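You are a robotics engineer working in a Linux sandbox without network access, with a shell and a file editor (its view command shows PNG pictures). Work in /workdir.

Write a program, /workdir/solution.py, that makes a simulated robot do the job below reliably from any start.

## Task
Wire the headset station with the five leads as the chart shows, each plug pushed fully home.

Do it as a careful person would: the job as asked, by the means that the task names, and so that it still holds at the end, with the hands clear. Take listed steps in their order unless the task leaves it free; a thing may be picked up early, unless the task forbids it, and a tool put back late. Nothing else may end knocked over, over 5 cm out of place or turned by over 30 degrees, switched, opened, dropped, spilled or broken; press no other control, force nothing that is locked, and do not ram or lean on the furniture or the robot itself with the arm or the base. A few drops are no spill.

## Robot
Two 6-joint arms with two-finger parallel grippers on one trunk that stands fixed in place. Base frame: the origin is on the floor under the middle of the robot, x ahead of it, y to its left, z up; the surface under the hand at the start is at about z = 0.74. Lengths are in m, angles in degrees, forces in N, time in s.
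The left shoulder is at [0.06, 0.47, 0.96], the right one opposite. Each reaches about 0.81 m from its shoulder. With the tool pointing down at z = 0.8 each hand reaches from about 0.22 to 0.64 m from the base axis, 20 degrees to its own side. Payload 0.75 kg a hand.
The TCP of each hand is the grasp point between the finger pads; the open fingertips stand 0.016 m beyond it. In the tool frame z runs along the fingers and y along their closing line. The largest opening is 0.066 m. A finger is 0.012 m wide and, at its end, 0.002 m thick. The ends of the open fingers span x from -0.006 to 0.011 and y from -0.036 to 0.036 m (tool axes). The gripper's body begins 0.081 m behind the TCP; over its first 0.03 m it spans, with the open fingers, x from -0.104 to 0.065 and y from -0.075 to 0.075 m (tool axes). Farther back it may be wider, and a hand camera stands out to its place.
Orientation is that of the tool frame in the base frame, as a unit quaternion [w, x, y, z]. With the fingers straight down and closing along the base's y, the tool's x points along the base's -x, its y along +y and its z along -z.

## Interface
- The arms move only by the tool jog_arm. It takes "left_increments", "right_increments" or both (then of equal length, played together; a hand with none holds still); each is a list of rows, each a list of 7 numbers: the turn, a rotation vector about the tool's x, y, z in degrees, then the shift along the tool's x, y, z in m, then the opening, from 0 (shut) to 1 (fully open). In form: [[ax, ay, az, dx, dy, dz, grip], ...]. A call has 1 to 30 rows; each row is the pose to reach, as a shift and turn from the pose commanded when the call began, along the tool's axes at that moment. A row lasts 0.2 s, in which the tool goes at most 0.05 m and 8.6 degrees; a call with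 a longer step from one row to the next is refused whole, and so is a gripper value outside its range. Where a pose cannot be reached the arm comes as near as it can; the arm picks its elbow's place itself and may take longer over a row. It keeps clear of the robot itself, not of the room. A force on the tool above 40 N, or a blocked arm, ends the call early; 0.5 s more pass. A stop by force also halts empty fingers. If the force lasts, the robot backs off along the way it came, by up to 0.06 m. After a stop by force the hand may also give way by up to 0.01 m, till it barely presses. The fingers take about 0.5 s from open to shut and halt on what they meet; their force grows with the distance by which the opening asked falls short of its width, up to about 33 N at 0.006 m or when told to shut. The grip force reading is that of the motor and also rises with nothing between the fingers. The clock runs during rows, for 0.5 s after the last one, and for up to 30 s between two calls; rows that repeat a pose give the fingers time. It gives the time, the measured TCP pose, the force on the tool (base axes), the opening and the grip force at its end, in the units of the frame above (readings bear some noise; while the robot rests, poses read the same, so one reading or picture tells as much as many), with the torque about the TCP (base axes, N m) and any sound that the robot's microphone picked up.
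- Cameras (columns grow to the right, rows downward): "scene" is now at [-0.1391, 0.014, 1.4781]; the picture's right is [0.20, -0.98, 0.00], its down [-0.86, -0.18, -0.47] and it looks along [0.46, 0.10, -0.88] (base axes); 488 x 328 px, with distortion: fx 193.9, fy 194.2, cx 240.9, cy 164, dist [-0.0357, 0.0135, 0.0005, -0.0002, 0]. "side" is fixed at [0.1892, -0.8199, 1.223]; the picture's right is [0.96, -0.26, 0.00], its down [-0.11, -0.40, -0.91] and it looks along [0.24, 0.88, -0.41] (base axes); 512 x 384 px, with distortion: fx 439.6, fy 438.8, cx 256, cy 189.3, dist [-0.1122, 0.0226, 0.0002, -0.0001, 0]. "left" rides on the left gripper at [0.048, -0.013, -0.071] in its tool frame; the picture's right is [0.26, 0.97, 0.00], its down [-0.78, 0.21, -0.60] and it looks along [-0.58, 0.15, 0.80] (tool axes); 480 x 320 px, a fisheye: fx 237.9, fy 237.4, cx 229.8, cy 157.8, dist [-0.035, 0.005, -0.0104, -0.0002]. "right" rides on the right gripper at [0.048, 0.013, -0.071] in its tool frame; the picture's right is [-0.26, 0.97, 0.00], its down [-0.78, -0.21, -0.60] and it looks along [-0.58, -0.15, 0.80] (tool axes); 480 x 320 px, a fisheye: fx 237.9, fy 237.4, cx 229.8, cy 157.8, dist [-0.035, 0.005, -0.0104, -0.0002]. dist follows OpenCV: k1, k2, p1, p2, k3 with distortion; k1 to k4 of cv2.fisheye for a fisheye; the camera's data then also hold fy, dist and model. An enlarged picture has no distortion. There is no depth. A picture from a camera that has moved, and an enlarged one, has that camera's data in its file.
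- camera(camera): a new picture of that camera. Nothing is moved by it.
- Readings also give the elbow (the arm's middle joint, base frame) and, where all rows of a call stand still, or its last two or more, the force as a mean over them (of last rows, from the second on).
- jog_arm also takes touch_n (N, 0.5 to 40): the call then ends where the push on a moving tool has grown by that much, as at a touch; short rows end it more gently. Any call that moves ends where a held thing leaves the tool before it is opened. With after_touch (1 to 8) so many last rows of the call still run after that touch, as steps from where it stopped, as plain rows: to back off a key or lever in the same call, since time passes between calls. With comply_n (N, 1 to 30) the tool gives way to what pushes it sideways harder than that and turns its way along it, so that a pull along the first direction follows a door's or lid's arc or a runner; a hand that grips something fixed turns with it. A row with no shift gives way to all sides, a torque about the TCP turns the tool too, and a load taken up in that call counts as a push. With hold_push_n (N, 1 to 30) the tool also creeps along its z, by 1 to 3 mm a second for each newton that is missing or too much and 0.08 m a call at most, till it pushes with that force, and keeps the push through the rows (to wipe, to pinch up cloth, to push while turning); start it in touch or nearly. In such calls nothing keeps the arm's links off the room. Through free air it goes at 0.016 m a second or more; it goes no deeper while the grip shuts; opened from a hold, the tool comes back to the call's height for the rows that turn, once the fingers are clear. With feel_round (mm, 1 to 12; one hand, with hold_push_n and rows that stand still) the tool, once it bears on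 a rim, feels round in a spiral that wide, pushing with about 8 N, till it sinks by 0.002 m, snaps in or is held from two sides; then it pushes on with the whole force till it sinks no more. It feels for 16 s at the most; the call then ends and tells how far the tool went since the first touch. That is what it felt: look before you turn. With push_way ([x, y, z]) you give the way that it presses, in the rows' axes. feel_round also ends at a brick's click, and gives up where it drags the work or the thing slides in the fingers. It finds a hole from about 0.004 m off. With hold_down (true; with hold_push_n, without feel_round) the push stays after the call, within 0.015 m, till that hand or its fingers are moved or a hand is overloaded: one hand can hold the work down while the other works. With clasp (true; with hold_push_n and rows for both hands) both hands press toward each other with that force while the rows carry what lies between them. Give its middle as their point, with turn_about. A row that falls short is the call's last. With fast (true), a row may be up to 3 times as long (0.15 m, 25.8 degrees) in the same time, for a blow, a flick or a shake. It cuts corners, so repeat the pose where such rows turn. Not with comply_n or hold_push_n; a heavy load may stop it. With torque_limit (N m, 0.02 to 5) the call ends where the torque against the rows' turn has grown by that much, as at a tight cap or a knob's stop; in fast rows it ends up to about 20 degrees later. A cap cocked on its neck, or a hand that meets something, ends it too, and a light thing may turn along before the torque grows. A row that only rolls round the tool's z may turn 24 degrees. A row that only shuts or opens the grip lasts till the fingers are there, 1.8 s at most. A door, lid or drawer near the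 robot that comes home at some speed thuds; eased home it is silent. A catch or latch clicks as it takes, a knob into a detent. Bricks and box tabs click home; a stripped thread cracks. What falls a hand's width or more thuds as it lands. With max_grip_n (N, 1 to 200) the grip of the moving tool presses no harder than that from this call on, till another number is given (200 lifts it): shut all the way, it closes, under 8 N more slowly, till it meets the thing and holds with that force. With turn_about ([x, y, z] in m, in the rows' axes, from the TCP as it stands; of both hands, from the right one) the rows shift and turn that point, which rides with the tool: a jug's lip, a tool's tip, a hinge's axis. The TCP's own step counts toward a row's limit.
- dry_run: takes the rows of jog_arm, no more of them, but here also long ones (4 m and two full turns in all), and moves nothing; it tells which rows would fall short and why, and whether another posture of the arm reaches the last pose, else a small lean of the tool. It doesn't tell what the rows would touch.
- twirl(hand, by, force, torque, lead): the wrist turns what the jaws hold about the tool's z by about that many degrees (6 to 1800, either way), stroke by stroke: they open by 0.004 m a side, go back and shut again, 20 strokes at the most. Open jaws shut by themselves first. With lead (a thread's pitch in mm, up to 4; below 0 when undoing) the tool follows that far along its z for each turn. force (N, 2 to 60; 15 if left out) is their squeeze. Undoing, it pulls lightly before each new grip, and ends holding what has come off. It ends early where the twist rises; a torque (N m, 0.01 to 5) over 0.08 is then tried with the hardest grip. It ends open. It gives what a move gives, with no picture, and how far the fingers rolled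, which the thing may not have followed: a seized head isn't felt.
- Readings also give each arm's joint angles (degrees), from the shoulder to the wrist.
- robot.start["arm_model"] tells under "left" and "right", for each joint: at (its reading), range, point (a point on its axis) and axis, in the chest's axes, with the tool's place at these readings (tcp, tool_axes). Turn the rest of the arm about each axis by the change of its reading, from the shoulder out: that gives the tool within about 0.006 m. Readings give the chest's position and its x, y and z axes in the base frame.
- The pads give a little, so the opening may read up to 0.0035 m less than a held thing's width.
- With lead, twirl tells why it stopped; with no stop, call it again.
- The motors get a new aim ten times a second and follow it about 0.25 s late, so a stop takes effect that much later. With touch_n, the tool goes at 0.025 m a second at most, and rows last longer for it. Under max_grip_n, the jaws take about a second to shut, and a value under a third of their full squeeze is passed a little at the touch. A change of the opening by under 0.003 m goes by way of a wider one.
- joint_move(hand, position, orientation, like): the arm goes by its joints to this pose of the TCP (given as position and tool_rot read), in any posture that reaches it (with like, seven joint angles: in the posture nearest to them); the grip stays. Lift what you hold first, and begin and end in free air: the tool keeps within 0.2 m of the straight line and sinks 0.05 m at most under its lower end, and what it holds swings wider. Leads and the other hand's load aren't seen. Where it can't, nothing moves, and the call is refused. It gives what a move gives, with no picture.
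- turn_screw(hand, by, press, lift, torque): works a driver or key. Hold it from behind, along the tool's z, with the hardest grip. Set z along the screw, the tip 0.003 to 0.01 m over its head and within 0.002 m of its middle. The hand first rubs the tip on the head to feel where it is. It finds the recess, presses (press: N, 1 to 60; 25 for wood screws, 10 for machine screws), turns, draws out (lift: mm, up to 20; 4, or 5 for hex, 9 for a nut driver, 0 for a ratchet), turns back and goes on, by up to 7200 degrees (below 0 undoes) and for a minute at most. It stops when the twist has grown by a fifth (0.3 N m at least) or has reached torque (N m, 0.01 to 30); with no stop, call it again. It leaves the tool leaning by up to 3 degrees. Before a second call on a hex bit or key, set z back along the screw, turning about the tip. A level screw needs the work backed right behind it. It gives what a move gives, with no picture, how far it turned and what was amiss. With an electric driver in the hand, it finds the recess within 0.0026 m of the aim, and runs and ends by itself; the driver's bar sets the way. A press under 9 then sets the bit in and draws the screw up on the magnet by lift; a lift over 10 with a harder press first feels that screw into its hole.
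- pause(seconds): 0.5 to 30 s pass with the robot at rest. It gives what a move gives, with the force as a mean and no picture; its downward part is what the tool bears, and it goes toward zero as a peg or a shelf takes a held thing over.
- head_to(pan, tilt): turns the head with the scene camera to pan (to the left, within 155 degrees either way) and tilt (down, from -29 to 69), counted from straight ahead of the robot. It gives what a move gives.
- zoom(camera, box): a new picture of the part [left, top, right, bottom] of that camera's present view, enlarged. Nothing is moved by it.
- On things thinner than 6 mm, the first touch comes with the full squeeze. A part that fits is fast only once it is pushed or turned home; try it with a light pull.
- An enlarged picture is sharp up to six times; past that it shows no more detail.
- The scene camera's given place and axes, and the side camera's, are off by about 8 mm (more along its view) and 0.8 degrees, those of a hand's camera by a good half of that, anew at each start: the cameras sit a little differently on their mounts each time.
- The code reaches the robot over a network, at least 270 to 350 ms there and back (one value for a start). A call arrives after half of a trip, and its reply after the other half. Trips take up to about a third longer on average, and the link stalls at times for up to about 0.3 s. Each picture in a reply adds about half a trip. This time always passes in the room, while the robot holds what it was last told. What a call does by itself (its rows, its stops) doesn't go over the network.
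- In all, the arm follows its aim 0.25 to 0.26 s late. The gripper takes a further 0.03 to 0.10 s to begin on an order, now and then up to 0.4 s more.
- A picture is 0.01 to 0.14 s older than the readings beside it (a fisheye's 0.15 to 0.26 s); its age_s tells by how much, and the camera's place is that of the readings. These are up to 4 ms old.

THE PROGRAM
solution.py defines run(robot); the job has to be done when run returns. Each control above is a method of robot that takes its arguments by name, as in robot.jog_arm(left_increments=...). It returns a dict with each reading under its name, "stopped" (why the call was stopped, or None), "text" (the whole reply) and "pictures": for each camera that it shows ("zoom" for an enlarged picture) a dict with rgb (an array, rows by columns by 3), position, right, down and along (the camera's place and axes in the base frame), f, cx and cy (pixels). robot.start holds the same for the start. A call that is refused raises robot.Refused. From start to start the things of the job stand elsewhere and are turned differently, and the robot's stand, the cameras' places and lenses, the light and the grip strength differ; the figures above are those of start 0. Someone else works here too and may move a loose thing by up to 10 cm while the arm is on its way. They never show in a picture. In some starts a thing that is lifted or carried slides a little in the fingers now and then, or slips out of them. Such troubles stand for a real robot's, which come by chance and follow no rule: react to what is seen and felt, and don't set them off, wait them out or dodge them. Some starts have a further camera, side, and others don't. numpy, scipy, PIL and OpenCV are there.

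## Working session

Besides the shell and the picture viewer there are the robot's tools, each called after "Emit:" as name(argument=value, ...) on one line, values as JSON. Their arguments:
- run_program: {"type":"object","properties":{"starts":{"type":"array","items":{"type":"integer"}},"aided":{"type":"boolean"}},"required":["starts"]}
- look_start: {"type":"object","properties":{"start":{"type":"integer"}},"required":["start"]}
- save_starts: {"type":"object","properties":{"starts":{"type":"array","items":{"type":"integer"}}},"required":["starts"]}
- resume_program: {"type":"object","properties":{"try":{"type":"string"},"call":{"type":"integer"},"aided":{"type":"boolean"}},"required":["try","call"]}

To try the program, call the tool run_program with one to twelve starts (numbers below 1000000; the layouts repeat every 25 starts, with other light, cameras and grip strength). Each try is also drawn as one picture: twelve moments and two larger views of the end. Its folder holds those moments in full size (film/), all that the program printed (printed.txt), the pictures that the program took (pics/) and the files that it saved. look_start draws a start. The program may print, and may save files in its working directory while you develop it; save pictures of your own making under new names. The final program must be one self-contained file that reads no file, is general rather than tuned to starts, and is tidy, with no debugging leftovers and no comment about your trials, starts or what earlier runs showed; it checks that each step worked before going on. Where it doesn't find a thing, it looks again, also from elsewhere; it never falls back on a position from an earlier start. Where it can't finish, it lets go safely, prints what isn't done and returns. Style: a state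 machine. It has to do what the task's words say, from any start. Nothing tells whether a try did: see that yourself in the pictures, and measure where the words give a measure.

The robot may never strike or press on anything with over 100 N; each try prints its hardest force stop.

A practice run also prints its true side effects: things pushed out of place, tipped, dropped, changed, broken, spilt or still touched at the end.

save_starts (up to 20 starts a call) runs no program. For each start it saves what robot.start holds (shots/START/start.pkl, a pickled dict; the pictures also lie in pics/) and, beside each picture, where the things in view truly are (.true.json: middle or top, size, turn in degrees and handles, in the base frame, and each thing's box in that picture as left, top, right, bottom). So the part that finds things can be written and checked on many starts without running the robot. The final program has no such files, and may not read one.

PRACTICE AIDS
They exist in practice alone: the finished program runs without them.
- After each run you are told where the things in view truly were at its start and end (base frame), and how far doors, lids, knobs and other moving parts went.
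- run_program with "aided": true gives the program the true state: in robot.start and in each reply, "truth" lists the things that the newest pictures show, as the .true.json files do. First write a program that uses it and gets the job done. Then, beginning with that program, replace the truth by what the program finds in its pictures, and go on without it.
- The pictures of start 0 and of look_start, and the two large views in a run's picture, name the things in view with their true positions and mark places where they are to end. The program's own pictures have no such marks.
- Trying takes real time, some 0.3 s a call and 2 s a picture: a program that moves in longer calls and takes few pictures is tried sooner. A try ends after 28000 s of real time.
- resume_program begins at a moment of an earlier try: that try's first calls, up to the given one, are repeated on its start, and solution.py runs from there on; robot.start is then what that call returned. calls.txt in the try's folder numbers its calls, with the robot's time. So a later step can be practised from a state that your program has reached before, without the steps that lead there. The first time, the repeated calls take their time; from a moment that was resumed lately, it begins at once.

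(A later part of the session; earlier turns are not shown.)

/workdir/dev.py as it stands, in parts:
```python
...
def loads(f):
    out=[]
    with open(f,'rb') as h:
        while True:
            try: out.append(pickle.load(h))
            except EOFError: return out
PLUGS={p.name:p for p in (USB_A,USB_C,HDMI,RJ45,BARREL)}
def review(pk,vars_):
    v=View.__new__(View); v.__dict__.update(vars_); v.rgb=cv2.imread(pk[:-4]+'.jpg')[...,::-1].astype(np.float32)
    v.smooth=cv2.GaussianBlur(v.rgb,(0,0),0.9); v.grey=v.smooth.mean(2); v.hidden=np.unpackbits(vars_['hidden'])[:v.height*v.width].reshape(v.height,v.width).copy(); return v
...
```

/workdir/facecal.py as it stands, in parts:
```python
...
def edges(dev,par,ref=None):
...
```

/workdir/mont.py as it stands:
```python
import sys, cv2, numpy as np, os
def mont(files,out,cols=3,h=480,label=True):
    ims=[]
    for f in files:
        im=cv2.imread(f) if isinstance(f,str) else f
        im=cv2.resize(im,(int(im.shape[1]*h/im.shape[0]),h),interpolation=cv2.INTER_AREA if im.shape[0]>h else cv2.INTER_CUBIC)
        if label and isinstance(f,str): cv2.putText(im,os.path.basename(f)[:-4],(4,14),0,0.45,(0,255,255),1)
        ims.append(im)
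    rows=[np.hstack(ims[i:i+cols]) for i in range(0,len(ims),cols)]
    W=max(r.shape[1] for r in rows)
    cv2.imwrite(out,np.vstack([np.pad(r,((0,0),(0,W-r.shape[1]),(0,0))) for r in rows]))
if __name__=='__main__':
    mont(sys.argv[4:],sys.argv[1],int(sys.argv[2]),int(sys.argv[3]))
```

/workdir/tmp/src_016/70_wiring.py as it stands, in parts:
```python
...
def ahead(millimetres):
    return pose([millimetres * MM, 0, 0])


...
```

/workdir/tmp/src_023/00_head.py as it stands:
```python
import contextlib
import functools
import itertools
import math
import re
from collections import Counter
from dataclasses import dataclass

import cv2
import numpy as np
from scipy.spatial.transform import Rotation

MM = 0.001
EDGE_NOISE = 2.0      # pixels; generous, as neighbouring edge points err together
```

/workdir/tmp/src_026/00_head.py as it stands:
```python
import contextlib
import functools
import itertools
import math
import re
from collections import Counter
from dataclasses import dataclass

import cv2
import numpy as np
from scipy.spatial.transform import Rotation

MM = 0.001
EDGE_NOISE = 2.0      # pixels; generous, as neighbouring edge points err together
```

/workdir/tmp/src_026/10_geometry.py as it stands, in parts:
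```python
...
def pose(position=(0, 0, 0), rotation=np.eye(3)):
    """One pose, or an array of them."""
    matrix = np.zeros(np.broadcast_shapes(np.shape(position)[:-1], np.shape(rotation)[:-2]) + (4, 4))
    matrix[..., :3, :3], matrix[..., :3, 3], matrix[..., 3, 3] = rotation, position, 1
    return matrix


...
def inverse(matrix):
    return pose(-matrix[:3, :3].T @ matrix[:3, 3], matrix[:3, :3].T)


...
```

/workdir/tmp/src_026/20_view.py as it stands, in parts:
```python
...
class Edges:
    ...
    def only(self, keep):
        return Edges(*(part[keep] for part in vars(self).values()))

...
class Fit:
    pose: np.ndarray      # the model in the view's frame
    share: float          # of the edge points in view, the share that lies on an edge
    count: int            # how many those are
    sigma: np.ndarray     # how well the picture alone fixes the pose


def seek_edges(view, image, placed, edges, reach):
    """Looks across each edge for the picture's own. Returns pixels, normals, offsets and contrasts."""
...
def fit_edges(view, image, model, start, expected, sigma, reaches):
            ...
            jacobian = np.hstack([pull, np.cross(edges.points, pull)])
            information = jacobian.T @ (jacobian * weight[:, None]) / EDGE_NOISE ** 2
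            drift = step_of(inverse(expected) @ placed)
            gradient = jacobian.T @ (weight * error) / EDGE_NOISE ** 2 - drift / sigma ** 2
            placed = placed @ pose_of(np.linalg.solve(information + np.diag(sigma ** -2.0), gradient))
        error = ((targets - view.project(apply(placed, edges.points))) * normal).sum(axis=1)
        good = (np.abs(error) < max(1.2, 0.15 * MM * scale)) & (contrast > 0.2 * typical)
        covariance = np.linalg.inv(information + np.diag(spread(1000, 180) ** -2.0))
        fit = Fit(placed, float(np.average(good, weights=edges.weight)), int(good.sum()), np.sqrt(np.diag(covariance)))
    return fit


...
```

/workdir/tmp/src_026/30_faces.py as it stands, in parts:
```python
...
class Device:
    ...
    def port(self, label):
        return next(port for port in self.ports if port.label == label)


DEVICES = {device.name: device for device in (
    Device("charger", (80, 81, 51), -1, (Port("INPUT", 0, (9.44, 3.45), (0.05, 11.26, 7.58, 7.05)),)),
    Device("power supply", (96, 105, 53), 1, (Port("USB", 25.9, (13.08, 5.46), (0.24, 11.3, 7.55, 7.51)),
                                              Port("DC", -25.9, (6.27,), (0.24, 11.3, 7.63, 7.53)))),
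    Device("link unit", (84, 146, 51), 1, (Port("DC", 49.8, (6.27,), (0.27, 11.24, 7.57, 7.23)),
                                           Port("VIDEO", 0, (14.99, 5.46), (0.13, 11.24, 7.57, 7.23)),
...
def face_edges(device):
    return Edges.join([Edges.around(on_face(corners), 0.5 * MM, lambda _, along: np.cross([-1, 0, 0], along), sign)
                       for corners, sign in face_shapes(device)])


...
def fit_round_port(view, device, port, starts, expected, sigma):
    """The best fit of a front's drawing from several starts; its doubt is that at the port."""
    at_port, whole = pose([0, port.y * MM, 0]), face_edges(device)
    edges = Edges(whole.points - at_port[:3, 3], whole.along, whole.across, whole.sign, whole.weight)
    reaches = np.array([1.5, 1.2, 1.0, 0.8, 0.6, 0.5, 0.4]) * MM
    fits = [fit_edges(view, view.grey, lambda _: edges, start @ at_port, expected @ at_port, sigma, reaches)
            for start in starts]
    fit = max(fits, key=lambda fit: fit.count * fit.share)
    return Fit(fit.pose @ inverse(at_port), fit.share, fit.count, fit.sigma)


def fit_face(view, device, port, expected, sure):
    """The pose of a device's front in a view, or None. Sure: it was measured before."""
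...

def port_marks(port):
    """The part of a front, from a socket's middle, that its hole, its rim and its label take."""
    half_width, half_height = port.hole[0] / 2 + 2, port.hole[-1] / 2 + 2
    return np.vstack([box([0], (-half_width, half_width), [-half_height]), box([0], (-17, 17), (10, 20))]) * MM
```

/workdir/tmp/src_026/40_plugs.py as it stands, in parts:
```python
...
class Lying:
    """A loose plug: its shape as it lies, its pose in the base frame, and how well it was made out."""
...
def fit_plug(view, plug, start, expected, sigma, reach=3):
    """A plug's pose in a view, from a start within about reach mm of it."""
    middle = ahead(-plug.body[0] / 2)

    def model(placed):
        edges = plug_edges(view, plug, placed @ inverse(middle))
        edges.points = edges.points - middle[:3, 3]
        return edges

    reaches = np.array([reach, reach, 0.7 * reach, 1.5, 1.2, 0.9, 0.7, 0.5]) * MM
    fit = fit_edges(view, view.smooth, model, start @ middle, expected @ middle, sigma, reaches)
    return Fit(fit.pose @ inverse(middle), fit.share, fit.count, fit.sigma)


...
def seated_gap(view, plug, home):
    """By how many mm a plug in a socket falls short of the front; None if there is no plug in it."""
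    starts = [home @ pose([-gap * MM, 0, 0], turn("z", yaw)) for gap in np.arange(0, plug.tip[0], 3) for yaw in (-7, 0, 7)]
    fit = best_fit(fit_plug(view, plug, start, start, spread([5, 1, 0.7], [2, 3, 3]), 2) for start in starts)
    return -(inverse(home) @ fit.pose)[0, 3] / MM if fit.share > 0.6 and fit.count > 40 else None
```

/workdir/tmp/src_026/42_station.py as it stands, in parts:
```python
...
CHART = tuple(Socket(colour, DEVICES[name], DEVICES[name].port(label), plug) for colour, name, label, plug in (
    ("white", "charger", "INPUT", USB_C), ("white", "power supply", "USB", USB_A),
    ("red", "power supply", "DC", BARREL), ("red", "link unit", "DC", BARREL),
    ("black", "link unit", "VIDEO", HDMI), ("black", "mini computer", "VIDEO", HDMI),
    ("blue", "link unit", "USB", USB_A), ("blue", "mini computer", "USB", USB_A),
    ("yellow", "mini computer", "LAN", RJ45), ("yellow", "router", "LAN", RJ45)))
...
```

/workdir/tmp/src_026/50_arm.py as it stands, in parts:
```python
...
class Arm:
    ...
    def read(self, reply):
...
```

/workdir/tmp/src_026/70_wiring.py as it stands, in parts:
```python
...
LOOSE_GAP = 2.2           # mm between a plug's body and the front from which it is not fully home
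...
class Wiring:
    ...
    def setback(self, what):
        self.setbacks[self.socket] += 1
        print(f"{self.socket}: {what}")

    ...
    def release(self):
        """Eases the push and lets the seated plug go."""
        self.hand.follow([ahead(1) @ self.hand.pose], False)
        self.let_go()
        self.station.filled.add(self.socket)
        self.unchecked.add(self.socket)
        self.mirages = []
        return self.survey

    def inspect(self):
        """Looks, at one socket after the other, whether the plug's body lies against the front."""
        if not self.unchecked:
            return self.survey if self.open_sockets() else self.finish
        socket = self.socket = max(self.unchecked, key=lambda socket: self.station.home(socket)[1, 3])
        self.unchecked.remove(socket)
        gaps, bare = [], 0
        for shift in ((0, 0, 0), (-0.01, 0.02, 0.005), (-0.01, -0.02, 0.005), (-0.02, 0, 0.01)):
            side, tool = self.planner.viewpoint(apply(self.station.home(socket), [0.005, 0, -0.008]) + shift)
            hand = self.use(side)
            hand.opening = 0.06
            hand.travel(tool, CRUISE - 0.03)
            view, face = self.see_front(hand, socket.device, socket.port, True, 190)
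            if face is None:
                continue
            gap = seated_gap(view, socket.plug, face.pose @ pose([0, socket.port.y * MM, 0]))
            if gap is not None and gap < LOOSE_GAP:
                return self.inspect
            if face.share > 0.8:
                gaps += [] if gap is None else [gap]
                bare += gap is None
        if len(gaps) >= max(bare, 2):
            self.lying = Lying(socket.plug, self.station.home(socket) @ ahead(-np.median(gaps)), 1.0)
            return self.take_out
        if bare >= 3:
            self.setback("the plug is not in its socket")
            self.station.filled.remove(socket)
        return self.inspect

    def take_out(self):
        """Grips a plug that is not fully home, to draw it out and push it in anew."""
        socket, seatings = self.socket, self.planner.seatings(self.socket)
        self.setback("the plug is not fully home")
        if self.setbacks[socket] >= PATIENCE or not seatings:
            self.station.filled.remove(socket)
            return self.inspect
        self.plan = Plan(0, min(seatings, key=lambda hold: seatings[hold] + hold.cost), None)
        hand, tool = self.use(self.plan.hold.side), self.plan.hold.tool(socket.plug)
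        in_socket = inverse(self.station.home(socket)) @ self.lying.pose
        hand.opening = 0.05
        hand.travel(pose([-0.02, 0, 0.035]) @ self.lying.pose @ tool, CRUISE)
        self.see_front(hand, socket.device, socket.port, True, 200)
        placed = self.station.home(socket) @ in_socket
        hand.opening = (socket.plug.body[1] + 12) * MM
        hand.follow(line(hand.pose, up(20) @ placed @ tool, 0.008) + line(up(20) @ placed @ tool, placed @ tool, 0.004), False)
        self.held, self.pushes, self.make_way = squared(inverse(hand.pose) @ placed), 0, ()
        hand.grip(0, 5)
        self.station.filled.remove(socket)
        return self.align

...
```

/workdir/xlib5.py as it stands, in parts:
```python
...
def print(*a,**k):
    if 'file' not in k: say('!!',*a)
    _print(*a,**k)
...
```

View /workdir/runs/026_start23/film.png

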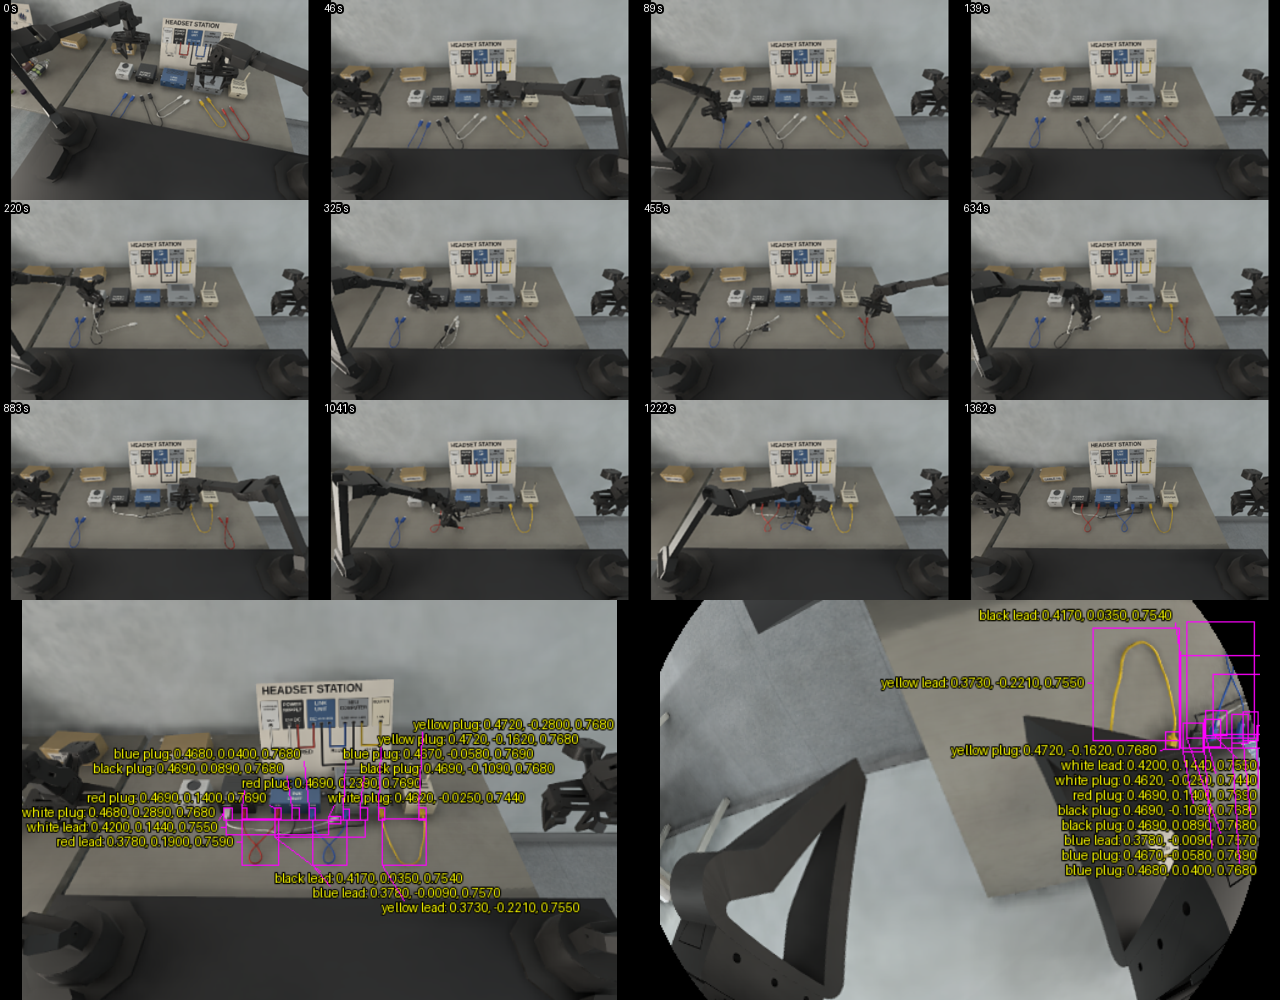

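```bash
cd /workdir && ls runs/026_start23/v | grep jpg | sed -n 18,62p | tr '\n' ' '; d=runs/026_start23/v; python3 mont.py tmp/m.png 4 400 $d/017_s_survey.jpg $d/020_l_sight_plug_o.jpg $d/024_s_survey.jpg $d/026_l_sight_plug_o.jpg $d/028_s_survey.jpg $d/030_l_sight_plug_o.jpg $d/031_l_grasp_o.jpg $d/032_l_inspect_o.jpg $d/033_l_inspect_o.jpg $d/034_s_survey.jpg; sed -n 60,140p runs/026_start23/out.txt | cut -c1-200
```

```text
012_l_grasp.jpg 012_l_grasp_o.jpg 013_s_survey.jpg 014_s_survey.jpg 015_l_sight_plug.jpg 015_l_sight_plug_o.jpg 016_l_grasp.jpg 016_l_grasp_o.jpg 017_s_survey.jpg 018_s_survey.jpg 019_l_sight_socket.jpg 019_l_sight_socket_o.jpg 020_l_sight_plug.jpg 020_l_sight_plug_o.jpg 021_l_grasp.jpg 021_l_grasp_o.jpg 022_l_align.jpg 022_l_align_o.jpg 023_l_align.jpg 023_l_align_o.jpg 024_s_survey.jpg 025_s_survey.jpg 026_l_sight_plug.jpg 026_l_sight_plug_o.jpg 027_l_grasp.jpg 027_l_grasp_o.jpg 028_s_survey.jpg 029_s_survey.jpg 030_l_sight_plug.jpg 030_l_sight_plug_o.jpg 031_l_grasp.jpg 031_l_grasp_o.jpg 032_l_inspect.jpg 032_l_inspect_o.jpg 033_l_inspect.jpg 033_l_inspect_o.jpg 034_s_survey.jpg 035_s_survey.jpg 036_l_sight_socket.jpg 036_l_sight_socket_o.jpg 037_l_sight_plug.jpg 037_l_sight_plug_o.jpg 038_l_grasp.jpg 038_l_grasp_o.jpg 039_l_align.jpg      loose blue USB-A(381 488 30 1.00) USB-A(382 452 -18 0.99)
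     order ('white', 'yellow', 'black', 'red', 'blue')
[54 t139 r140] sight_socket white lead, charger INPUT Hold(side='left', tilt=15, back=0.55) cost 0.63 spot None lying [428.6  26.2 744.4] -42
     face 19 charger INPUT 1.00 369 d [-0.8 -0.4 -0.8 -0.5  1.1 -0.4] sg [0.7 0.2 0.4 0.6 0.8 1.3] at [488.8 402.7 768.7  -0.5   1.1  -0.8]
[56 t153 r145] sight_plug 
     lying 20 OK USB-C 0.91 [439.3  26.6 742.5   0.    0.  -39.7] true white plug d[ 9.8 -1.9 -1.5] yaw 0 tilt 90 | USB-C:0.99>0.91
[58 t159 r150] grasp white lead, charger INPUT Hold(side='left', tilt=15, back=0.55) cost 0.00 spot None lying [439.3  26.6 742.5] -40
       move 59 l err [1.5 0.9 0.2] [-0.  -0.1  0. ] F [-2.9  2.  -0.8] w 40.0
     lying 21 OK USB-C 0.85 [436.4  26.4 742.6   0.    0.  -39.9] true white plug d[ 6.9 -1.9 -1.4] yaw 0 tilt 90 | USB-C:0.99>0.85
     gaps [[11.8, 0.01], [11.8, 0.0]]
       move 61 l err [ 1.1  1.3 -0.5] [-0.2  0.2  0. ] F [ 2.1 -3.8 -0.7] w 24.0
       move 62 l err [-0.4  2.   0.3] [-0.   0.5 -0.5] F [-1.5  2.2  4.1] w 24.2
[63 t173 r156] lift 
[64 t176 r160] carry 
[65 t182 r167] align 
     face 22 charger INPUT 0.92 215 d [-0.8 -0.1 -0.5 -0.1  0.   0. ] sg [1.  0.3 0.5 0.6 1.4 1.7] at [488.3 402.9 768.7  -0.1   0.   -0.4]
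     held 22 USB-C 0.82 81 d [-1.5  0.3  1.7  0.1 -5.2  0.6] sg [0.5 0.2 0.6 2.  1.7 0.5] OK
     face 23 charger INPUT 0.91 212 d [-0.1  0.6 -0.4 -0.2  0.  -0. ] sg [0.8 0.3 0.6 0.6 1.  1.4] at [488.2 403.4 768.4  -0.2   0.   -0.4]
[69 t189 r176] push 
       tip 70 [-1.7 -0.5  0.9] F [-4.5  0.9 -0.7]
       tip 71 [ 2.4  0.4 -0.1] F [ 3.  -1.8 -0.7]
       tip 72 [ 3.5  0.8 -0.1] F [-9.1  1.   0. ]
   >> 73 jog_arm None ['heard: snap']
       tip 73 [ 7.5  0.5 -0.2] F [-8.7 -0.5 -3.5]
[73 t198 r184] release 
[76 t205 r188] survey 
[79 t209 r191] choose 
     loose white USB-A(357 166 -78 0.74)
     loose yellow RJ45(401 -90 36 0.90) RJ45(429 -128 42 0.88)
     loose black HDMI(410 378 18 0.64) HDMI(437 358 -30 0.55)
     loose red barrel(372 -211 30 0.96) barrel(398 -251 30 1.00)
     loose blue USB-A(381 488 30 1.00) USB-A(382 452 -12 0.99)
     order ('yellow', 'black', 'white', 'red', 'blue')
[79 t209 r198] sight_socket black lead, mini computer VIDEO Hold(side='left', tilt=6, back=0.55) cost 1.08 spot [405. 230.] lying [450.8 349.5 745.6] -30 WAY white
[79 t209 r198] sight_plug 
     lying 26 OK HDMI 0.77 [463.  351.5 743.4   0.    0.  -13.1] true black plug d[ 6.  -3.8 -2.6] yaw -1 tilt 90 | HDMI:0.78>0.77
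[81 t220 r205] grasp black lead, mini computer VIDEO Hold(side='left', tilt=6, back=0.36) cost 1.93 spot [405. 230.] lying [463.  351.5 743.4] -13 WAY white
       move 82 l err [0.4 1.5 0.7] [-0.1  0.  -0.2] F [ 0.5 -0.5 -2.4] w 47.5
     lying 27 OK HDMI 0.77 [462.8 354.3 743.4   0.    0.  -12.8] true black plug d[ 5.8 -1.1 -2.6] yaw -1 tilt 90 | HDMI:0.77>0.77
     gaps [[15.5, 0.01], [13.5, 0.07]]
       move 84 l err [-1.2  0.1  0.4] [-0.  0.  0.] F [-3.   1.  -1.2] w 29.5
       move 85 l err [0.7 0.4 1.3] [ 0.1 -0.  -0.2] F [1.4 0.7 2.9] w 29.4
       move 86 l err [0.6 0.3 1.3] [-0.1 -0.1 -0.1] F [1.2 0.9 1.1] w 29.1
[87 t237 r216] lift 
[88 t241 r219] put_down 
       move 89 l err [ 1.   1.9 -0.6] [-0.   0.3  0.2] F [-5.7  3.9 -1.2] w 20.0
       move 90 l err [0.6 0.3 0.7] [ 0.  -0.1  0. ] F [-0.4  0.8 -1.3] w 20.0
       move 92 l err [ 0.4 -0.5  1.7] [-0.1 -0.3  0.1] F [ 1.4 -2.1 -0.9] w 29.0
[92 t252 r231] survey 
[95 t256 r234] choose 
     loose white USB-A(376 143 -66 0.78)
     loose yellow RJ45(401 -90 36 0.89) RJ45(429 -128 42 0.87)
     loose black HDMI*(404 386 24 0.56) HDMI(383 249 -66 0.94)
     loose red barrel(374 -211 30 1.00) barrel(398 -251 30 1.00)
     loose blue USB-A(381 488 30 1.00) USB-A(382 452 -12 0.99)
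     order ('yellow', 'black', 'white', 'red', 'blue')
[95 t256 r241] sight_socket black lead, link unit VIDEO Hold(side='left', tilt=3, back=1.27) cost 1.88 spot [330. 155.] lying [418.9 392.4 750.5] 24 TIPPED WAY white
[95 t256 r241] sight_plug 
     lying 30 OK HDMI 0.81 [447.2 400.6 742.7   0.    0.   17.8] true black plug d[ 9.6  3.6 -2.3] yaw -0 tilt 90 | HDMI:0.57>0.81
[97 t268 r249] grasp black lead, link unit VIDEO Hold(side='left', tilt=6, back=0.55) cost 0.96 spot [330. 155.] lying [447.2 400.6 742.7] 18 WAY white
       move 98 l err [-2.4 -0.8 -0.9] [0.1 0.1 0.1] F [-4.3  0.3 -1.2] w 47.0
     lying 31 OK HDMI 0.68 [444.2 398.6 742.9   1.2  -8.1  16.3] true black plug d[ 6.6  2.  -4.4] yaw -2 tilt 90 | HDMI:0.81>0.68
     gaps [[15.5, 0.13], [15.5, 0.0]]
       move 100 l err [ 1.   0.6 -0.4] [ 0.1  0.2 -0.4] F [-3.4  0.5 -0.8] w 31.0
       move 101 l err [0.2 0.6 5.7] [-0.1 -0.4  0.2] F [-9.2  1.5 17. ] w 29.7
       move 102 l err [0.5 0.3 5.7] [-0.1 -0.1  0.5] F [-13.5   3.2  21.8] w 29.1
[103 t285 r262] lift 
[104 t288 r265] put_down 
   >> 105 jog_arm None ['heard: pop']
       move 105 l err [-0.  -5.   8.1] [-0.  -1.   0.1] F [-8.   7.   9.4] w 20.0
       move 106 l err [-0.3 -2.8 -0.6] [ 0.  -0.2  0.2] F [-2.1 -0.4  1.6] w 20.0
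       move 108 l err [ 2.  -1.6 -0.5] [-0.3 -0.2 -0.1] F [ 1.5 -1.   0.2] w 29.0
[108 t301 r280] survey 
[108 t301 r280] inspect 
     face 32 charger INPUT 1.00 317 d [ 1.6 -0.2  0.6 -0.3 -0.4 -0.2] sg [0.7 0.4 0.6 1.2 1.6 1.3] at [489.8 403.3 768.9  -0.3  -0.4  -0.6]
     gap 32 USB-C 0.60 79 [-4.6  0.7 -0.1  0.1  0.2  2.5] None
     face 33 charger INPUT 0.99 298 d [-0.4  0.2  0.1 -0.  -0.4 -0. ] sg [0.6 0.3 0.5 1.3 1.9 1.4] at [489.4 403.5 769.   -0.   -0.4  -0.4]
     gap 33 USB-C 0.61 77 [-1.8  0.2  0.  -0.1  0.   1.3] 1.7694682961277157
[112 t308 r285] inspect 
[112 t308 r285] survey 
[115 t313 r288] choose 
```

View /workdir/tmp/m.png

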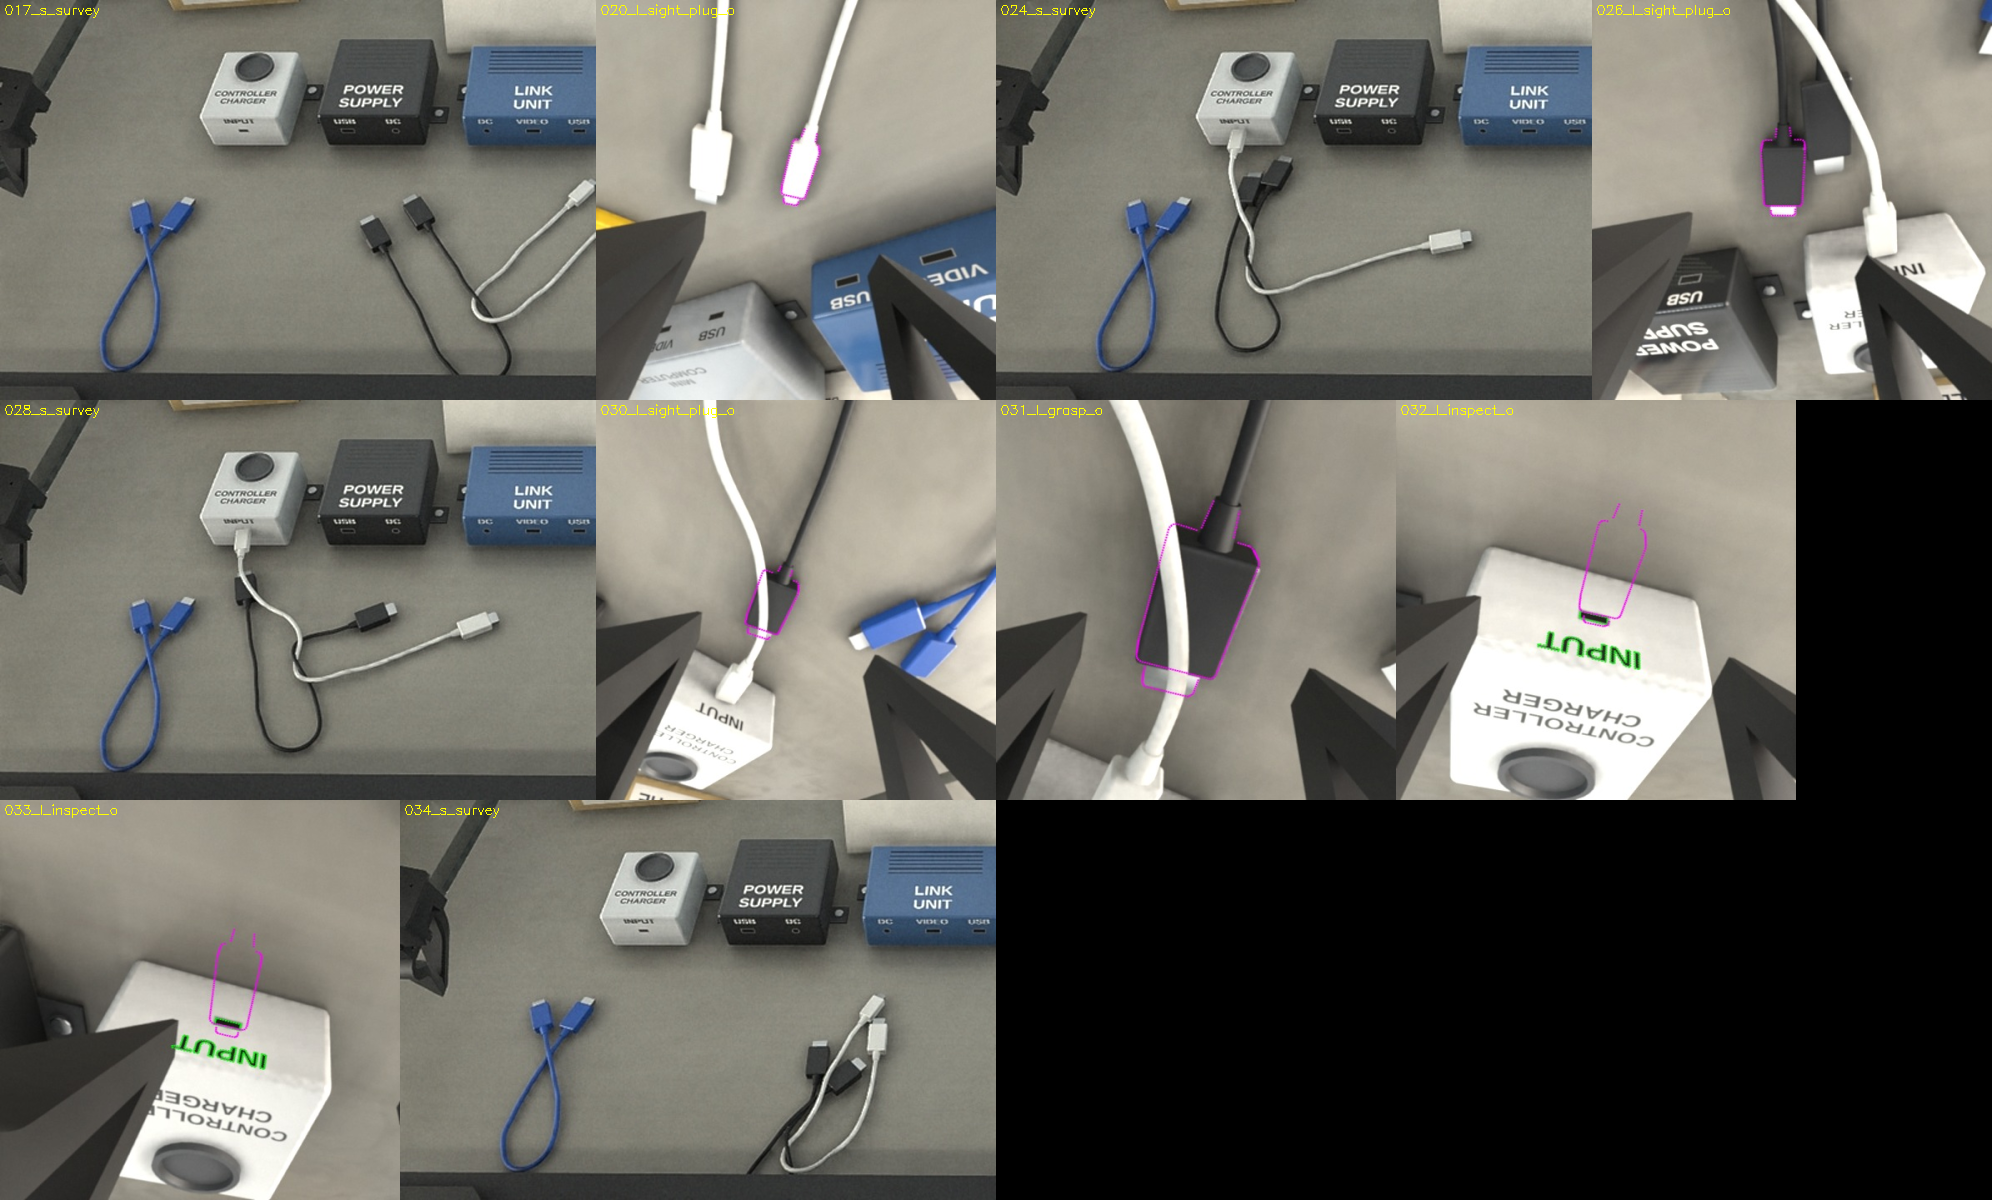

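```bash
cd /workdir && python3 - <<'EOF'
p='src/20_view.py'; s=open(p).read()
s=s.replace('''    sigma: np.ndarray     # how well the picture alone fixes the pose
''','''    sigma: np.ndarray     # how well the picture alone fixes the pose
    contrast: float = 0.0     # of the edges, in levels a pixel
''')
s=s.replace('''        fit = Fit(placed, float(np.average(good, weights=edges.weight)), int(good.sum()), np.sqrt(np.diag(covariance)))''','''        share = float(np.average(good, weights=edges.weight))
        fit = Fit(placed, share, int(good.sum()), np.sqrt(np.diag(covariance)), float(np.median(contrast)))''')
open(p,'w').write(s)
p='src/40_plugs.py'; s=open(p).read()
s=s.replace("    return Fit(fit.pose @ inverse(middle), fit.share, fit.count, fit.sigma)","    return replace(fit, pose=fit.pose @ inverse(middle))")
open(p,'w').write(s)
p='src/30_faces.py'; s=open(p).read()
s=s.replace("    return Fit(fit.pose @ inverse(at_port), fit.share, fit.count, fit.sigma)","    return replace(fit, pose=fit.pose @ inverse(at_port))")
open(p,'w').write(s)
p='src/00_head.py'; s=open(p).read()
s=s.replace("from dataclasses import dataclass","from dataclasses import dataclass, replace")
open(p,'w').write(s)
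EOF
cat > tmp/ev5.py <<'EOF'
# seated_gap on seated (inspect) and empty (sight_socket / find_devices) sockets
import sys; sys.path.insert(0,'/workdir'); sys.path.insert(0,'/workdir/tmp')
import dev
from dev import *
from multiprocessing import Pool
last={}
_b=dev.best_fit
def bf(fits):
    last['f']=_b(fits); return last['f']
dev.best_fit=bf
def one(f):
    recs=list(loads(f)); gp=[r for r in recs if r[0]=='gap']; fc=[r for r in recs if r[0]=='face']
    if gp:
        _,v,a,truth=gp[0]; view=review(f,v); plug=PLUGS[a[0]]; home=a[1]; kind='seated'
    elif fc and 'inspect' not in f:
        _,v,a,truth=fc[-1]; view=review(f,v); dev_=DEVICES[a[0]]; port=dev_.port(a[1]); kind='empty'
        fit=fit_face(view,dev_,port,a[2],'find' not in f)
        if fit is None: return None
        home=fit.pose@pose([0,port.y*MM,0]); plug=[s.plug for s in CHART if s.device==dev_ and s.port==port][0]
    else: return None
    g=seated_gap(view,plug,home); b=last['f']
    return f,kind,plug.name,g,b.share,b.count,b.contrast,float(np.median(view.grey))
if __name__=='__main__':
    fs=[f for pat in sys.argv[1].split(',') for f in sorted(glob.glob('/workdir/runs/'+pat+'/v/*.pkl')) if 'inspect' in f or 'sight_socket' in f or 'find_dev' in f]
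    with Pool(2) as p: R=[r for r in p.map(one,fs) if r]
    pickle.dump(R,open('/workdir/tmp/ev5.pkl','wb'))
    for kind in('seated','empty'):
        for n in PLUGS:
            X=np.array([r[4:] for r in R if r[1]==kind and r[2]==n])
            print(kind,n,len(X),'share',np.percentile(X[:,0],[0,10,50,90,100]),'contrast',np.percentile(X[:,2],[0,10,50,90,100]))
    for r in R:
        if r[1]=='seated' and (r[3] is None or r[4]<0.76 or r[6]<3) or r[1]=='empty' and r[4]>0.55 and r[6]>1.2: print(r[0][14:-4],*r[1:3],None if r[3] is None else round(r[3],1),'%.2f %d %.1f %.0f'%r[4:])
EOF
export OMP_NUM_THREADS=1 OPENBLAS_NUM_THREADS=1; time python3 tmp/ev5.py '026*,025*'
```

```text
seated USB-A 56 share [0.79 0.87 0.94 0.95 0.97] contrast [10.92 12.92 17.48 58.06 82.89]
seated USB-C 22 share [0.61 0.85 0.96 0.96 0.97] contrast [ 0.61 28.87 39.04 47.92 55.45]
seated HDMI 41 share [0.62 0.73 0.82 0.87 0.95] contrast [ 4.09  6.83  9.41 11.83 14.78]
seated RJ45 32 share [0.85 0.93 0.94 0.95 0.97] contrast [19.1  19.93 27.28 33.66 35.85]
seated barrel 36 share [0.74 0.88 0.96 0.97 0.97] contrast [11.94 13.18 17.47 21.97 23.88]
empty USB-A 48 share [0.5  0.63 0.69 0.79 0.85] contrast [0.5  0.66 0.96 1.4  1.51]
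empty USB-C 35 share [0.54 0.62 0.69 0.75 0.82] contrast [0.72 0.79 1.06 1.47 1.78]
empty HDMI 66 share [0.49 0.62 0.69 0.76 0.87] contrast [0.47 0.66 0.95 1.31 7.53]
empty RJ45 49 share [0.53 0.58 0.67 0.74 0.8 ] contrast [0.52 0.64 0.89 1.45 1.64]
empty barrel 48 share [0.54 0.64 0.7  0.74 0.78] contrast [0.52 0.59 0.85 1.22 1.67]
026_start16/v/006_l_find_devices empty USB-C 4.0 0.74 56 1.3 107
026_start16/v/008_r_find_devices empty RJ45 8.3 0.74 77 1.2 134
026_start16/v/023_l_sight_socket empty USB-C 6.5 0.79 104 1.2 119
026_start16/v/106_l_sight_socket empty USB-A 4.1 0.77 106 1.4 81
026_start16/v/115_l_inspect seated HDMI -0.6 0.75 134 11.8 86
026_start17/v/006_l_find_devices empty USB-C 5.0 0.67 50 1.6 106
026_start17/v/008_r_find_devices empty RJ45 None 0.59 66 1.4 140
026_start17/v/037_l_sight_socket empty USB-A 0.4 0.81 91 1.4 107
026_start17/v/055_l_sight_socket empty USB-C 6.4 0.69 76 1.4 109
026_start17/v/098_l_sight_socket empty barrel 5.5 0.74 76 1.2 93
026_start18/v/004_l_find_devices empty HDMI 6.5 0.71 80 1.3 100
026_start18/v/005_l_find_devices empty barrel 3.1 0.65 55 1.4 98
026_start18/v/006_l_find_devices empty USB-C 1.2 0.68 58 1.3 106
026_start19/v/004_l_find_devices empty HDMI 2.3 0.71 72 1.3 96
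026_start19/v/044_l_sight_socket empty USB-A 4.6 0.70 98 1.2 87
026_start19/v/073_l_sight_socket empty HDMI 2.6 0.72 109 1.5 83
026_start21/v/111_l_inspect seated HDMI -0.9 0.73 130 6.8 65
026_start22/v/006_l_find_devices empty USB-C 5.2 0.71 57 1.2 93
026_start22/v/088_l_sight_socket empty barrel 3.6 0.68 72 1.3 84
026_start22/v/118_r_inspect seated HDMI -0.8 0.75 123 10.2 67
026_start23/v/032_l_inspect seated USB-C 4.3 0.62 83 0.6 118
026_start23/v/033_l_inspect seated USB-C 4.5 0.61 72 0.6 102
025_start10/v/004_r_find_devices empty HDMI 6.1 0.62 72 1.3 107
025_start10/v/005_r_find_devices empty HDMI 6.5 0.73 86 1.2 109
025_start10/v/007_l_find_devices empty barrel 7.3 0.71 53 1.7 114
025_start10/v/008_l_find_devices empty USB-C 5.4 0.66 55 1.6 113
025_start10/v/019_l_sight_socket empty USB-C 6.9 0.71 75 1.5 111
025_start10/v/026_l_sight_socket empty USB-A 0.4 0.73 97 1.5 90
025_start10/v/033_r_sight_socket empty RJ45 6.0 0.71 111 1.3 108
025_start10/v/040_r_sight_socket empty RJ45 1.7 0.74 109 1.2 82
025_start10/v/062_r_sight_socket empty HDMI 5.3 0.69 106 1.2 88
025_start10/v/081_l_sight_socket empty barrel 2.4 0.72 79 1.3 97
025_start10/v/088_l_sight_socket empty barrel 4.7 0.73 68 1.4 90
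025_start10/v/106_r_sight_socket empty USB-A 6.3 0.69 115 1.5 77
025_start10/v/121_r_inspect seated HDMI 0.4 0.67 109 9.4 79
025_start12/v/103_l_inspect seated HDMI 0.2 0.75 128 4.1 64
025_start13/v/006_l_find_devices empty USB-C None 0.56 44 1.8 115
025_start13/v/132_l_inspect seated HDMI 1.1 0.68 106 6.5 92
025_start15/v/004_r_find_devices empty HDMI 2.4 0.73 75 1.4 86
025_start15/v/005_r_find_devices empty HDMI 2.6 0.76 81 1.2 92
025_start15/v/006_r_find_devices empty RJ45 11.6 0.73 70 1.5 98
025_start15/v/058_r_sight_socket empty RJ45 1.8 0.67 90 1.6 95
025_start15/v/065_r_sight_socket empty RJ45 12.4 0.72 96 1.5 95
025_start15/v/076_r_sight_socket empty HDMI 4.0 0.73 105 1.3 98
025_start15/v/083_r_sight_socket empty HDMI 1.8 0.77 96 1.2 90
025_start15/v/112_r_sight_socket empty USB-A 3.0 0.73 101 1.4 89
025_start15/v/119_r_sight_socket empty USB-A 4.0 0.70 83 1.5 80
025_start4/v/006_l_find_devices empty USB-C 4.6 0.70 53 1.3 104
025_start4/v/116_l_sight_socket empty USB-A 3.1 0.65 84 1.2 81
025_start4/v/141_l_inspect seated barrel 0.6 0.74 92 18.1 85
025_start4/v/148_r_inspect seated HDMI -0.2 0.71 112 8.4 66
025_start4/v/150_r_inspect seated HDMI -0.3 0.62 88 7.4 64
025_start4/v/155_r_sight_socket empty HDMI 0.4 0.87 120 7.5 64
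025_start8/v/006_l_find_devices empty USB-C 1.0 0.74 54 1.4 89
025_start8/v/007_r_find_devices empty HDMI 1.4 0.67 70 1.3 119
025_start8/v/008_r_find_devices empty RJ45 8.8 0.65 62 1.5 126
025_start8/v/019_r_sight_socket empty RJ45 12.8 0.80 111 1.3 111
025_start8/v/034_r_sight_socket empty RJ45 2.3 0.78 104 1.3 95
025_start8/v/070_r_sight_socket empty USB-A 2.6 0.72 104 1.3 92
025_start8/v/077_l_sight_socket empty USB-C 6.7 0.67 81 1.2 88
025_start9/v/007_r_find_devices empty HDMI -0.6 0.69 76 1.3 88
025_start9/v/008_r_find_devices empty RJ45 11.7 0.66 79 1.6 89
025_start9/v/019_r_sight_socket empty RJ45 11.0 0.69 107 1.4 92
025_start9/v/026_r_sight_socket empty RJ45 2.2 0.74 105 1.4 74
025_start9/v/044_r_sight_socket empty USB-A 0.4 0.79 112 1.4 74
025_start9/v/078_r_sight_socket empty HDMI 6.0 0.70 120 1.5 72
real	0m56.299s
user	1m49.086s
sys	0m0.591s
```

```bash
cd /workdir && cat > tmp/ev6.py <<'EOF'
import sys; sys.path.insert(0,'/workdir'); sys.path.insert(0,'/workdir/tmp')
from dev import *
from multiprocessing import Pool
def hole(view,device,port,front):
    edges = face_edges(device)
    edges = edges.only(np.linalg.norm(edges.points - [0, port.y*MM, 0], axis=1) < 9 * MM)
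    _, _, offset, contrast = seek_edges(view, view.grey, front, edges, 4)
    return np.mean((np.abs(offset) < 1.5) & (contrast > 2.6))
def one(f):
    recs=list(loads(f)); gp=[r for r in recs if r[0]=='gap']; fc=[r for r in recs if r[0]=='face']
    if not fc: return None
    _,v,a,truth=fc[-1]; view=review(f,v); dev_=DEVICES[a[0]]; port=dev_.port(a[1])
    if gp:
        _,v,b,truth=gp[0]; view=review(f,v); front=b[1]@pose([0,-port.y*MM,0]); kind='seated'
    elif 'inspect' not in f:
        kind='empty'; fit=fit_face(view,dev_,port,a[2],'find' not in f)
        if fit is None: return None
        front=fit.pose
    else: return None
    return f,kind,dev_.name+' '+port.label,hole(view,dev_,port,front)
if __name__=='__main__':
    fs=[f for pat in sys.argv[1].split(',') for f in sorted(glob.glob('/workdir/runs/'+pat+'/v/*.pkl')) if 'inspect' in f or 'sight_socket' in f or 'find_dev' in f]
    with Pool(2) as p: R=[r for r in p.map(one,fs) if r]
    for n in sorted({r[2] for r in R}):
        print(n,*[(kind,np.percentile([r[3] for r in R if r[1]==kind and r[2]==n],[0,10,50,90,100])) for kind in('seated','empty')])
    for r in R:
        if r[1]=='seated' and r[3]>0.45 or r[1]=='empty' and r[3]<0.6: print(r[0][14:-4],*r[1:3],'%.2f'%r[3])
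EOF
export OMP_NUM_THREADS=1 OPENBLAS_NUM_THREADS=1; time python3 tmp/ev6.py '026*,025*'
```

```text
charger INPUT ('seated', array([0.  , 0.  , 0.  , 0.17, 1.  ])) ('empty', array([1., 1., 1., 1., 1.]))
link unit DC ('seated', array([0.  , 0.  , 0.  , 0.01, 0.1 ])) ('empty', array([1., 1., 1., 1., 1.]))
link unit USB ('seated', array([0.  , 0.  , 0.  , 0.34, 0.35])) ('empty', array([1., 1., 1., 1., 1.]))
link unit VIDEO ('seated', array([0.  , 0.  , 0.  , 0.17, 0.29])) ('empty', array([0.83, 0.98, 1.  , 1.  , 1.  ]))
mini computer LAN ('seated', array([0.  , 0.  , 0.  , 0.09, 0.17])) ('empty', array([1., 1., 1., 1., 1.]))
mini computer USB ('seated', array([0.  , 0.  , 0.  , 0.01, 0.04])) ('empty', array([1., 1., 1., 1., 1.]))
mini computer VIDEO ('seated', array([0.  , 0.  , 0.  , 0.22, 0.37])) ('empty', array([0., 1., 1., 1., 1.]))
power supply DC ('seated', array([0.  , 0.  , 0.  , 0.13, 0.13])) ('empty', array([0.54, 0.59, 1.  , 1.  , 1.  ]))
power supply USB ('seated', array([0.  , 0.  , 0.01, 0.12, 0.15])) ('empty', array([1., 1., 1., 1., 1.]))
router LAN ('seated', array([0.  , 0.  , 0.  , 0.14, 0.17])) ('empty', array([1., 1., 1., 1., 1.]))
026_start18/v/005_l_find_devices empty power supply DC 0.54
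026_start21/v/005_l_find_devices empty power supply DC 0.59
026_start22/v/005_l_find_devices empty power supply DC 0.59
026_start23/v/005_l_find_devices empty power supply DC 0.54
026_start23/v/032_l_inspect seated charger INPUT 0.98
026_start23/v/033_l_inspect seated charger INPUT 1.00
025_start12/v/005_l_find_devices empty power supply DC 0.56
025_start4/v/155_r_sight_socket empty mini computer VIDEO 0.00
025_start9/v/005_l_find_devices empty power supply DC 0.59
real	0m15.940s
user	0m30.146s
sys	0m0.259s
```

```bash
cd /workdir && grep -n "contrast: float\|replace(" src/*.py | cut -c1-140 && python3 - <<'EOF'
p='src/00_head.py'; s=open(p).read()
if 'FAINT' not in s:
    s=s.replace("err together\n","err together\nFAINT = 2.6           # levels a pixel; a weaker edge may be the picture's grain\n")
open(p,'w').write(s)
p='src/30_faces.py'; s=open(p).read()
if 'def hole_shows' not in s:
    s=s.replace('''def port_marks(port):''','''def hole_shows(view, device, port, front):
    """Whether a socket's hole is in plain sight, with no plug in it."""
    edges = face_edges(device)
    edges = edges.only(np.linalg.norm(edges.points - [0, port.y * MM, 0], axis=1) < 9 * MM)
    _, _, offset, contrast = seek_edges(view, view.grey, front, edges, 4)
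    return np.mean((np.abs(offset) < 1.5) & (contrast > FAINT)) > 0.5


def port_marks(port):''')
open(p,'w').write(s)
p='src/40_plugs.py'; s=open(p).read()
s=s.replace('''    """By how many mm a plug in a socket falls short of the front; None if there is no plug in it."""''','''    """By how many mm a plug in a socket falls short of the front; None if no plug can be made out there."""''')
s=s.replace("    return -(inverse(home) @ fit.pose)[0, 3] / MM if fit.share > 0.6 and fit.count > 40 else None","    return -(inverse(home) @ fit.pose)[0, 3] / MM if fit.share > 0.6 and fit.count > 40 and fit.contrast > FAINT else None")
open(p,'w').write(s)
p='src/70_wiring.py'; s=open(p).read()
old=s[s.index("            if face is None:\n                continue\n            gap = seated_gap"):s.index("    def take_out(self):")]
new='''            if face is None:
                continue
            if hole_shows(view, socket.device, socket.port, face.pose):
                bare += 1
                if bare < 2:
                    continue
                self.setback("the plug has come out of its socket")
                self.station.filled.remove(socket)
                return self.inspect
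            gap = seated_gap(view, socket.plug, face.pose @ pose([0, socket.port.y * MM, 0]))
            if gap is not None and gap < LOOSE_GAP:
                return self.inspect
            if gap is not None and face.share > 0.8:
                gaps.append(gap)
        if len(gaps) < 2:
            print(f"{socket}: the plug has snapped home, but can't be made out")
            return self.inspect
        self.lying = Lying(socket.plug, self.station.home(socket) @ ahead(-np.median(gaps)), 1.0)
        return self.take_out

'''
s=s.replace(old,new)
s=s.replace("        self.unchecked.add(self.socket)\n","        self.unchecked = set(self.station.filled)\n")
open(p,'w').write(s)
EOF
sed -n '/def inspect/,/def take_out/p' src/70_wiring.py
```

```text
src/20_view.py:105:    contrast: float = 0.0     # of the edges, in levels a pixel
src/30_faces.py:139:    return replace(fit, pose=fit.pose @ inverse(at_port))
src/40_plugs.py:99:    return replace(fit, pose=fit.pose @ inverse(middle))
    def inspect(self):
        """Looks, at one socket after the other, whether the plug's body lies against the front."""
        if not self.unchecked:
            return self.survey if self.open_sockets() else self.finish
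        socket = self.socket = max(self.unchecked, key=lambda socket: self.station.home(socket)[1, 3])
        self.unchecked.remove(socket)
        gaps, bare = [], 0
        for shift in ((0, 0, 0), (-0.01, 0.02, 0.005), (-0.01, -0.02, 0.005), (-0.02, 0, 0.01)):
            side, tool = self.planner.viewpoint(apply(self.station.home(socket), [0.005, 0, -0.008]) + shift)
            hand = self.use(side)
            hand.opening = 0.06
            hand.travel(tool, CRUISE - 0.03)
            view, face = self.see_front(hand, socket.device, socket.port, True, 190)
            if face is None:
                continue
            if hole_shows(view, socket.device, socket.port, face.pose):
                bare += 1
                if bare < 2:
                    continue
                self.setback("the plug has come out of its socket")
                self.station.filled.remove(socket)
                return self.inspect
            gap = seated_gap(view, socket.plug, face.pose @ pose([0, socket.port.y * MM, 0]))
            if gap is not None and gap < LOOSE_GAP:
                return self.inspect
            if gap is not None and face.share > 0.8:
                gaps.append(gap)
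        if len(gaps) < 2:
            print(f"{socket}: the plug has snapped home, but can't be made out")
            return self.inspect
        self.lying = Lying(socket.plug, self.station.home(socket) @ ahead(-np.median(gaps)), 1.0)
        return self.take_out

    def take_out(self):
```

```bash
cd /workdir && python3 - <<'EOF'
import cv2, numpy as np, glob
d='runs/026_start23/v/'
fs=sorted(glob.glob(d+'*_s_survey.jpg'))
print([f[-17:-13] for f in fs])
out=[]
for n,(x0,y0) in (('009',(268,180)),('017',(268,180)),('024',(110,170)),('028',(110,150)),('034',(200,170)),('041',(130,130))):
    f=glob.glob(d+n+'_s_survey.jpg')
    if not f: continue
    im=cv2.imread(f[0]); c=im[y0:y0+146,x0:x0+220]; c=cv2.resize(c,(660,438),interpolation=cv2.INTER_CUBIC); cv2.putText(c,n,(5,20),0,0.7,(0,255,255),2); out.append(c)
while len(out)%3: out.append(0*out[0])
cv2.imwrite('tmp/m.png',np.vstack([np.hstack(out[i:i+3]) for i in range(0,len(out),3)]))
EOF
```

```text
['/009', '/010', '/013', '/014', '/017', '/018', '/024', '/025', '/028', '/029', '/034', '/035', '/041', '/042', '/045', '/046', '/049', '/050', '/056', '/057', '/063', '/064', '/067', '/068', '/071', '/072', '/075', '/076', '/080', '/081', '/086', '/087', '/093', '/094', '/097', '/098', '/104', '/105', '/111', '/112', '/115', '/116', '/122', '/123', '/126', '/127']
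```

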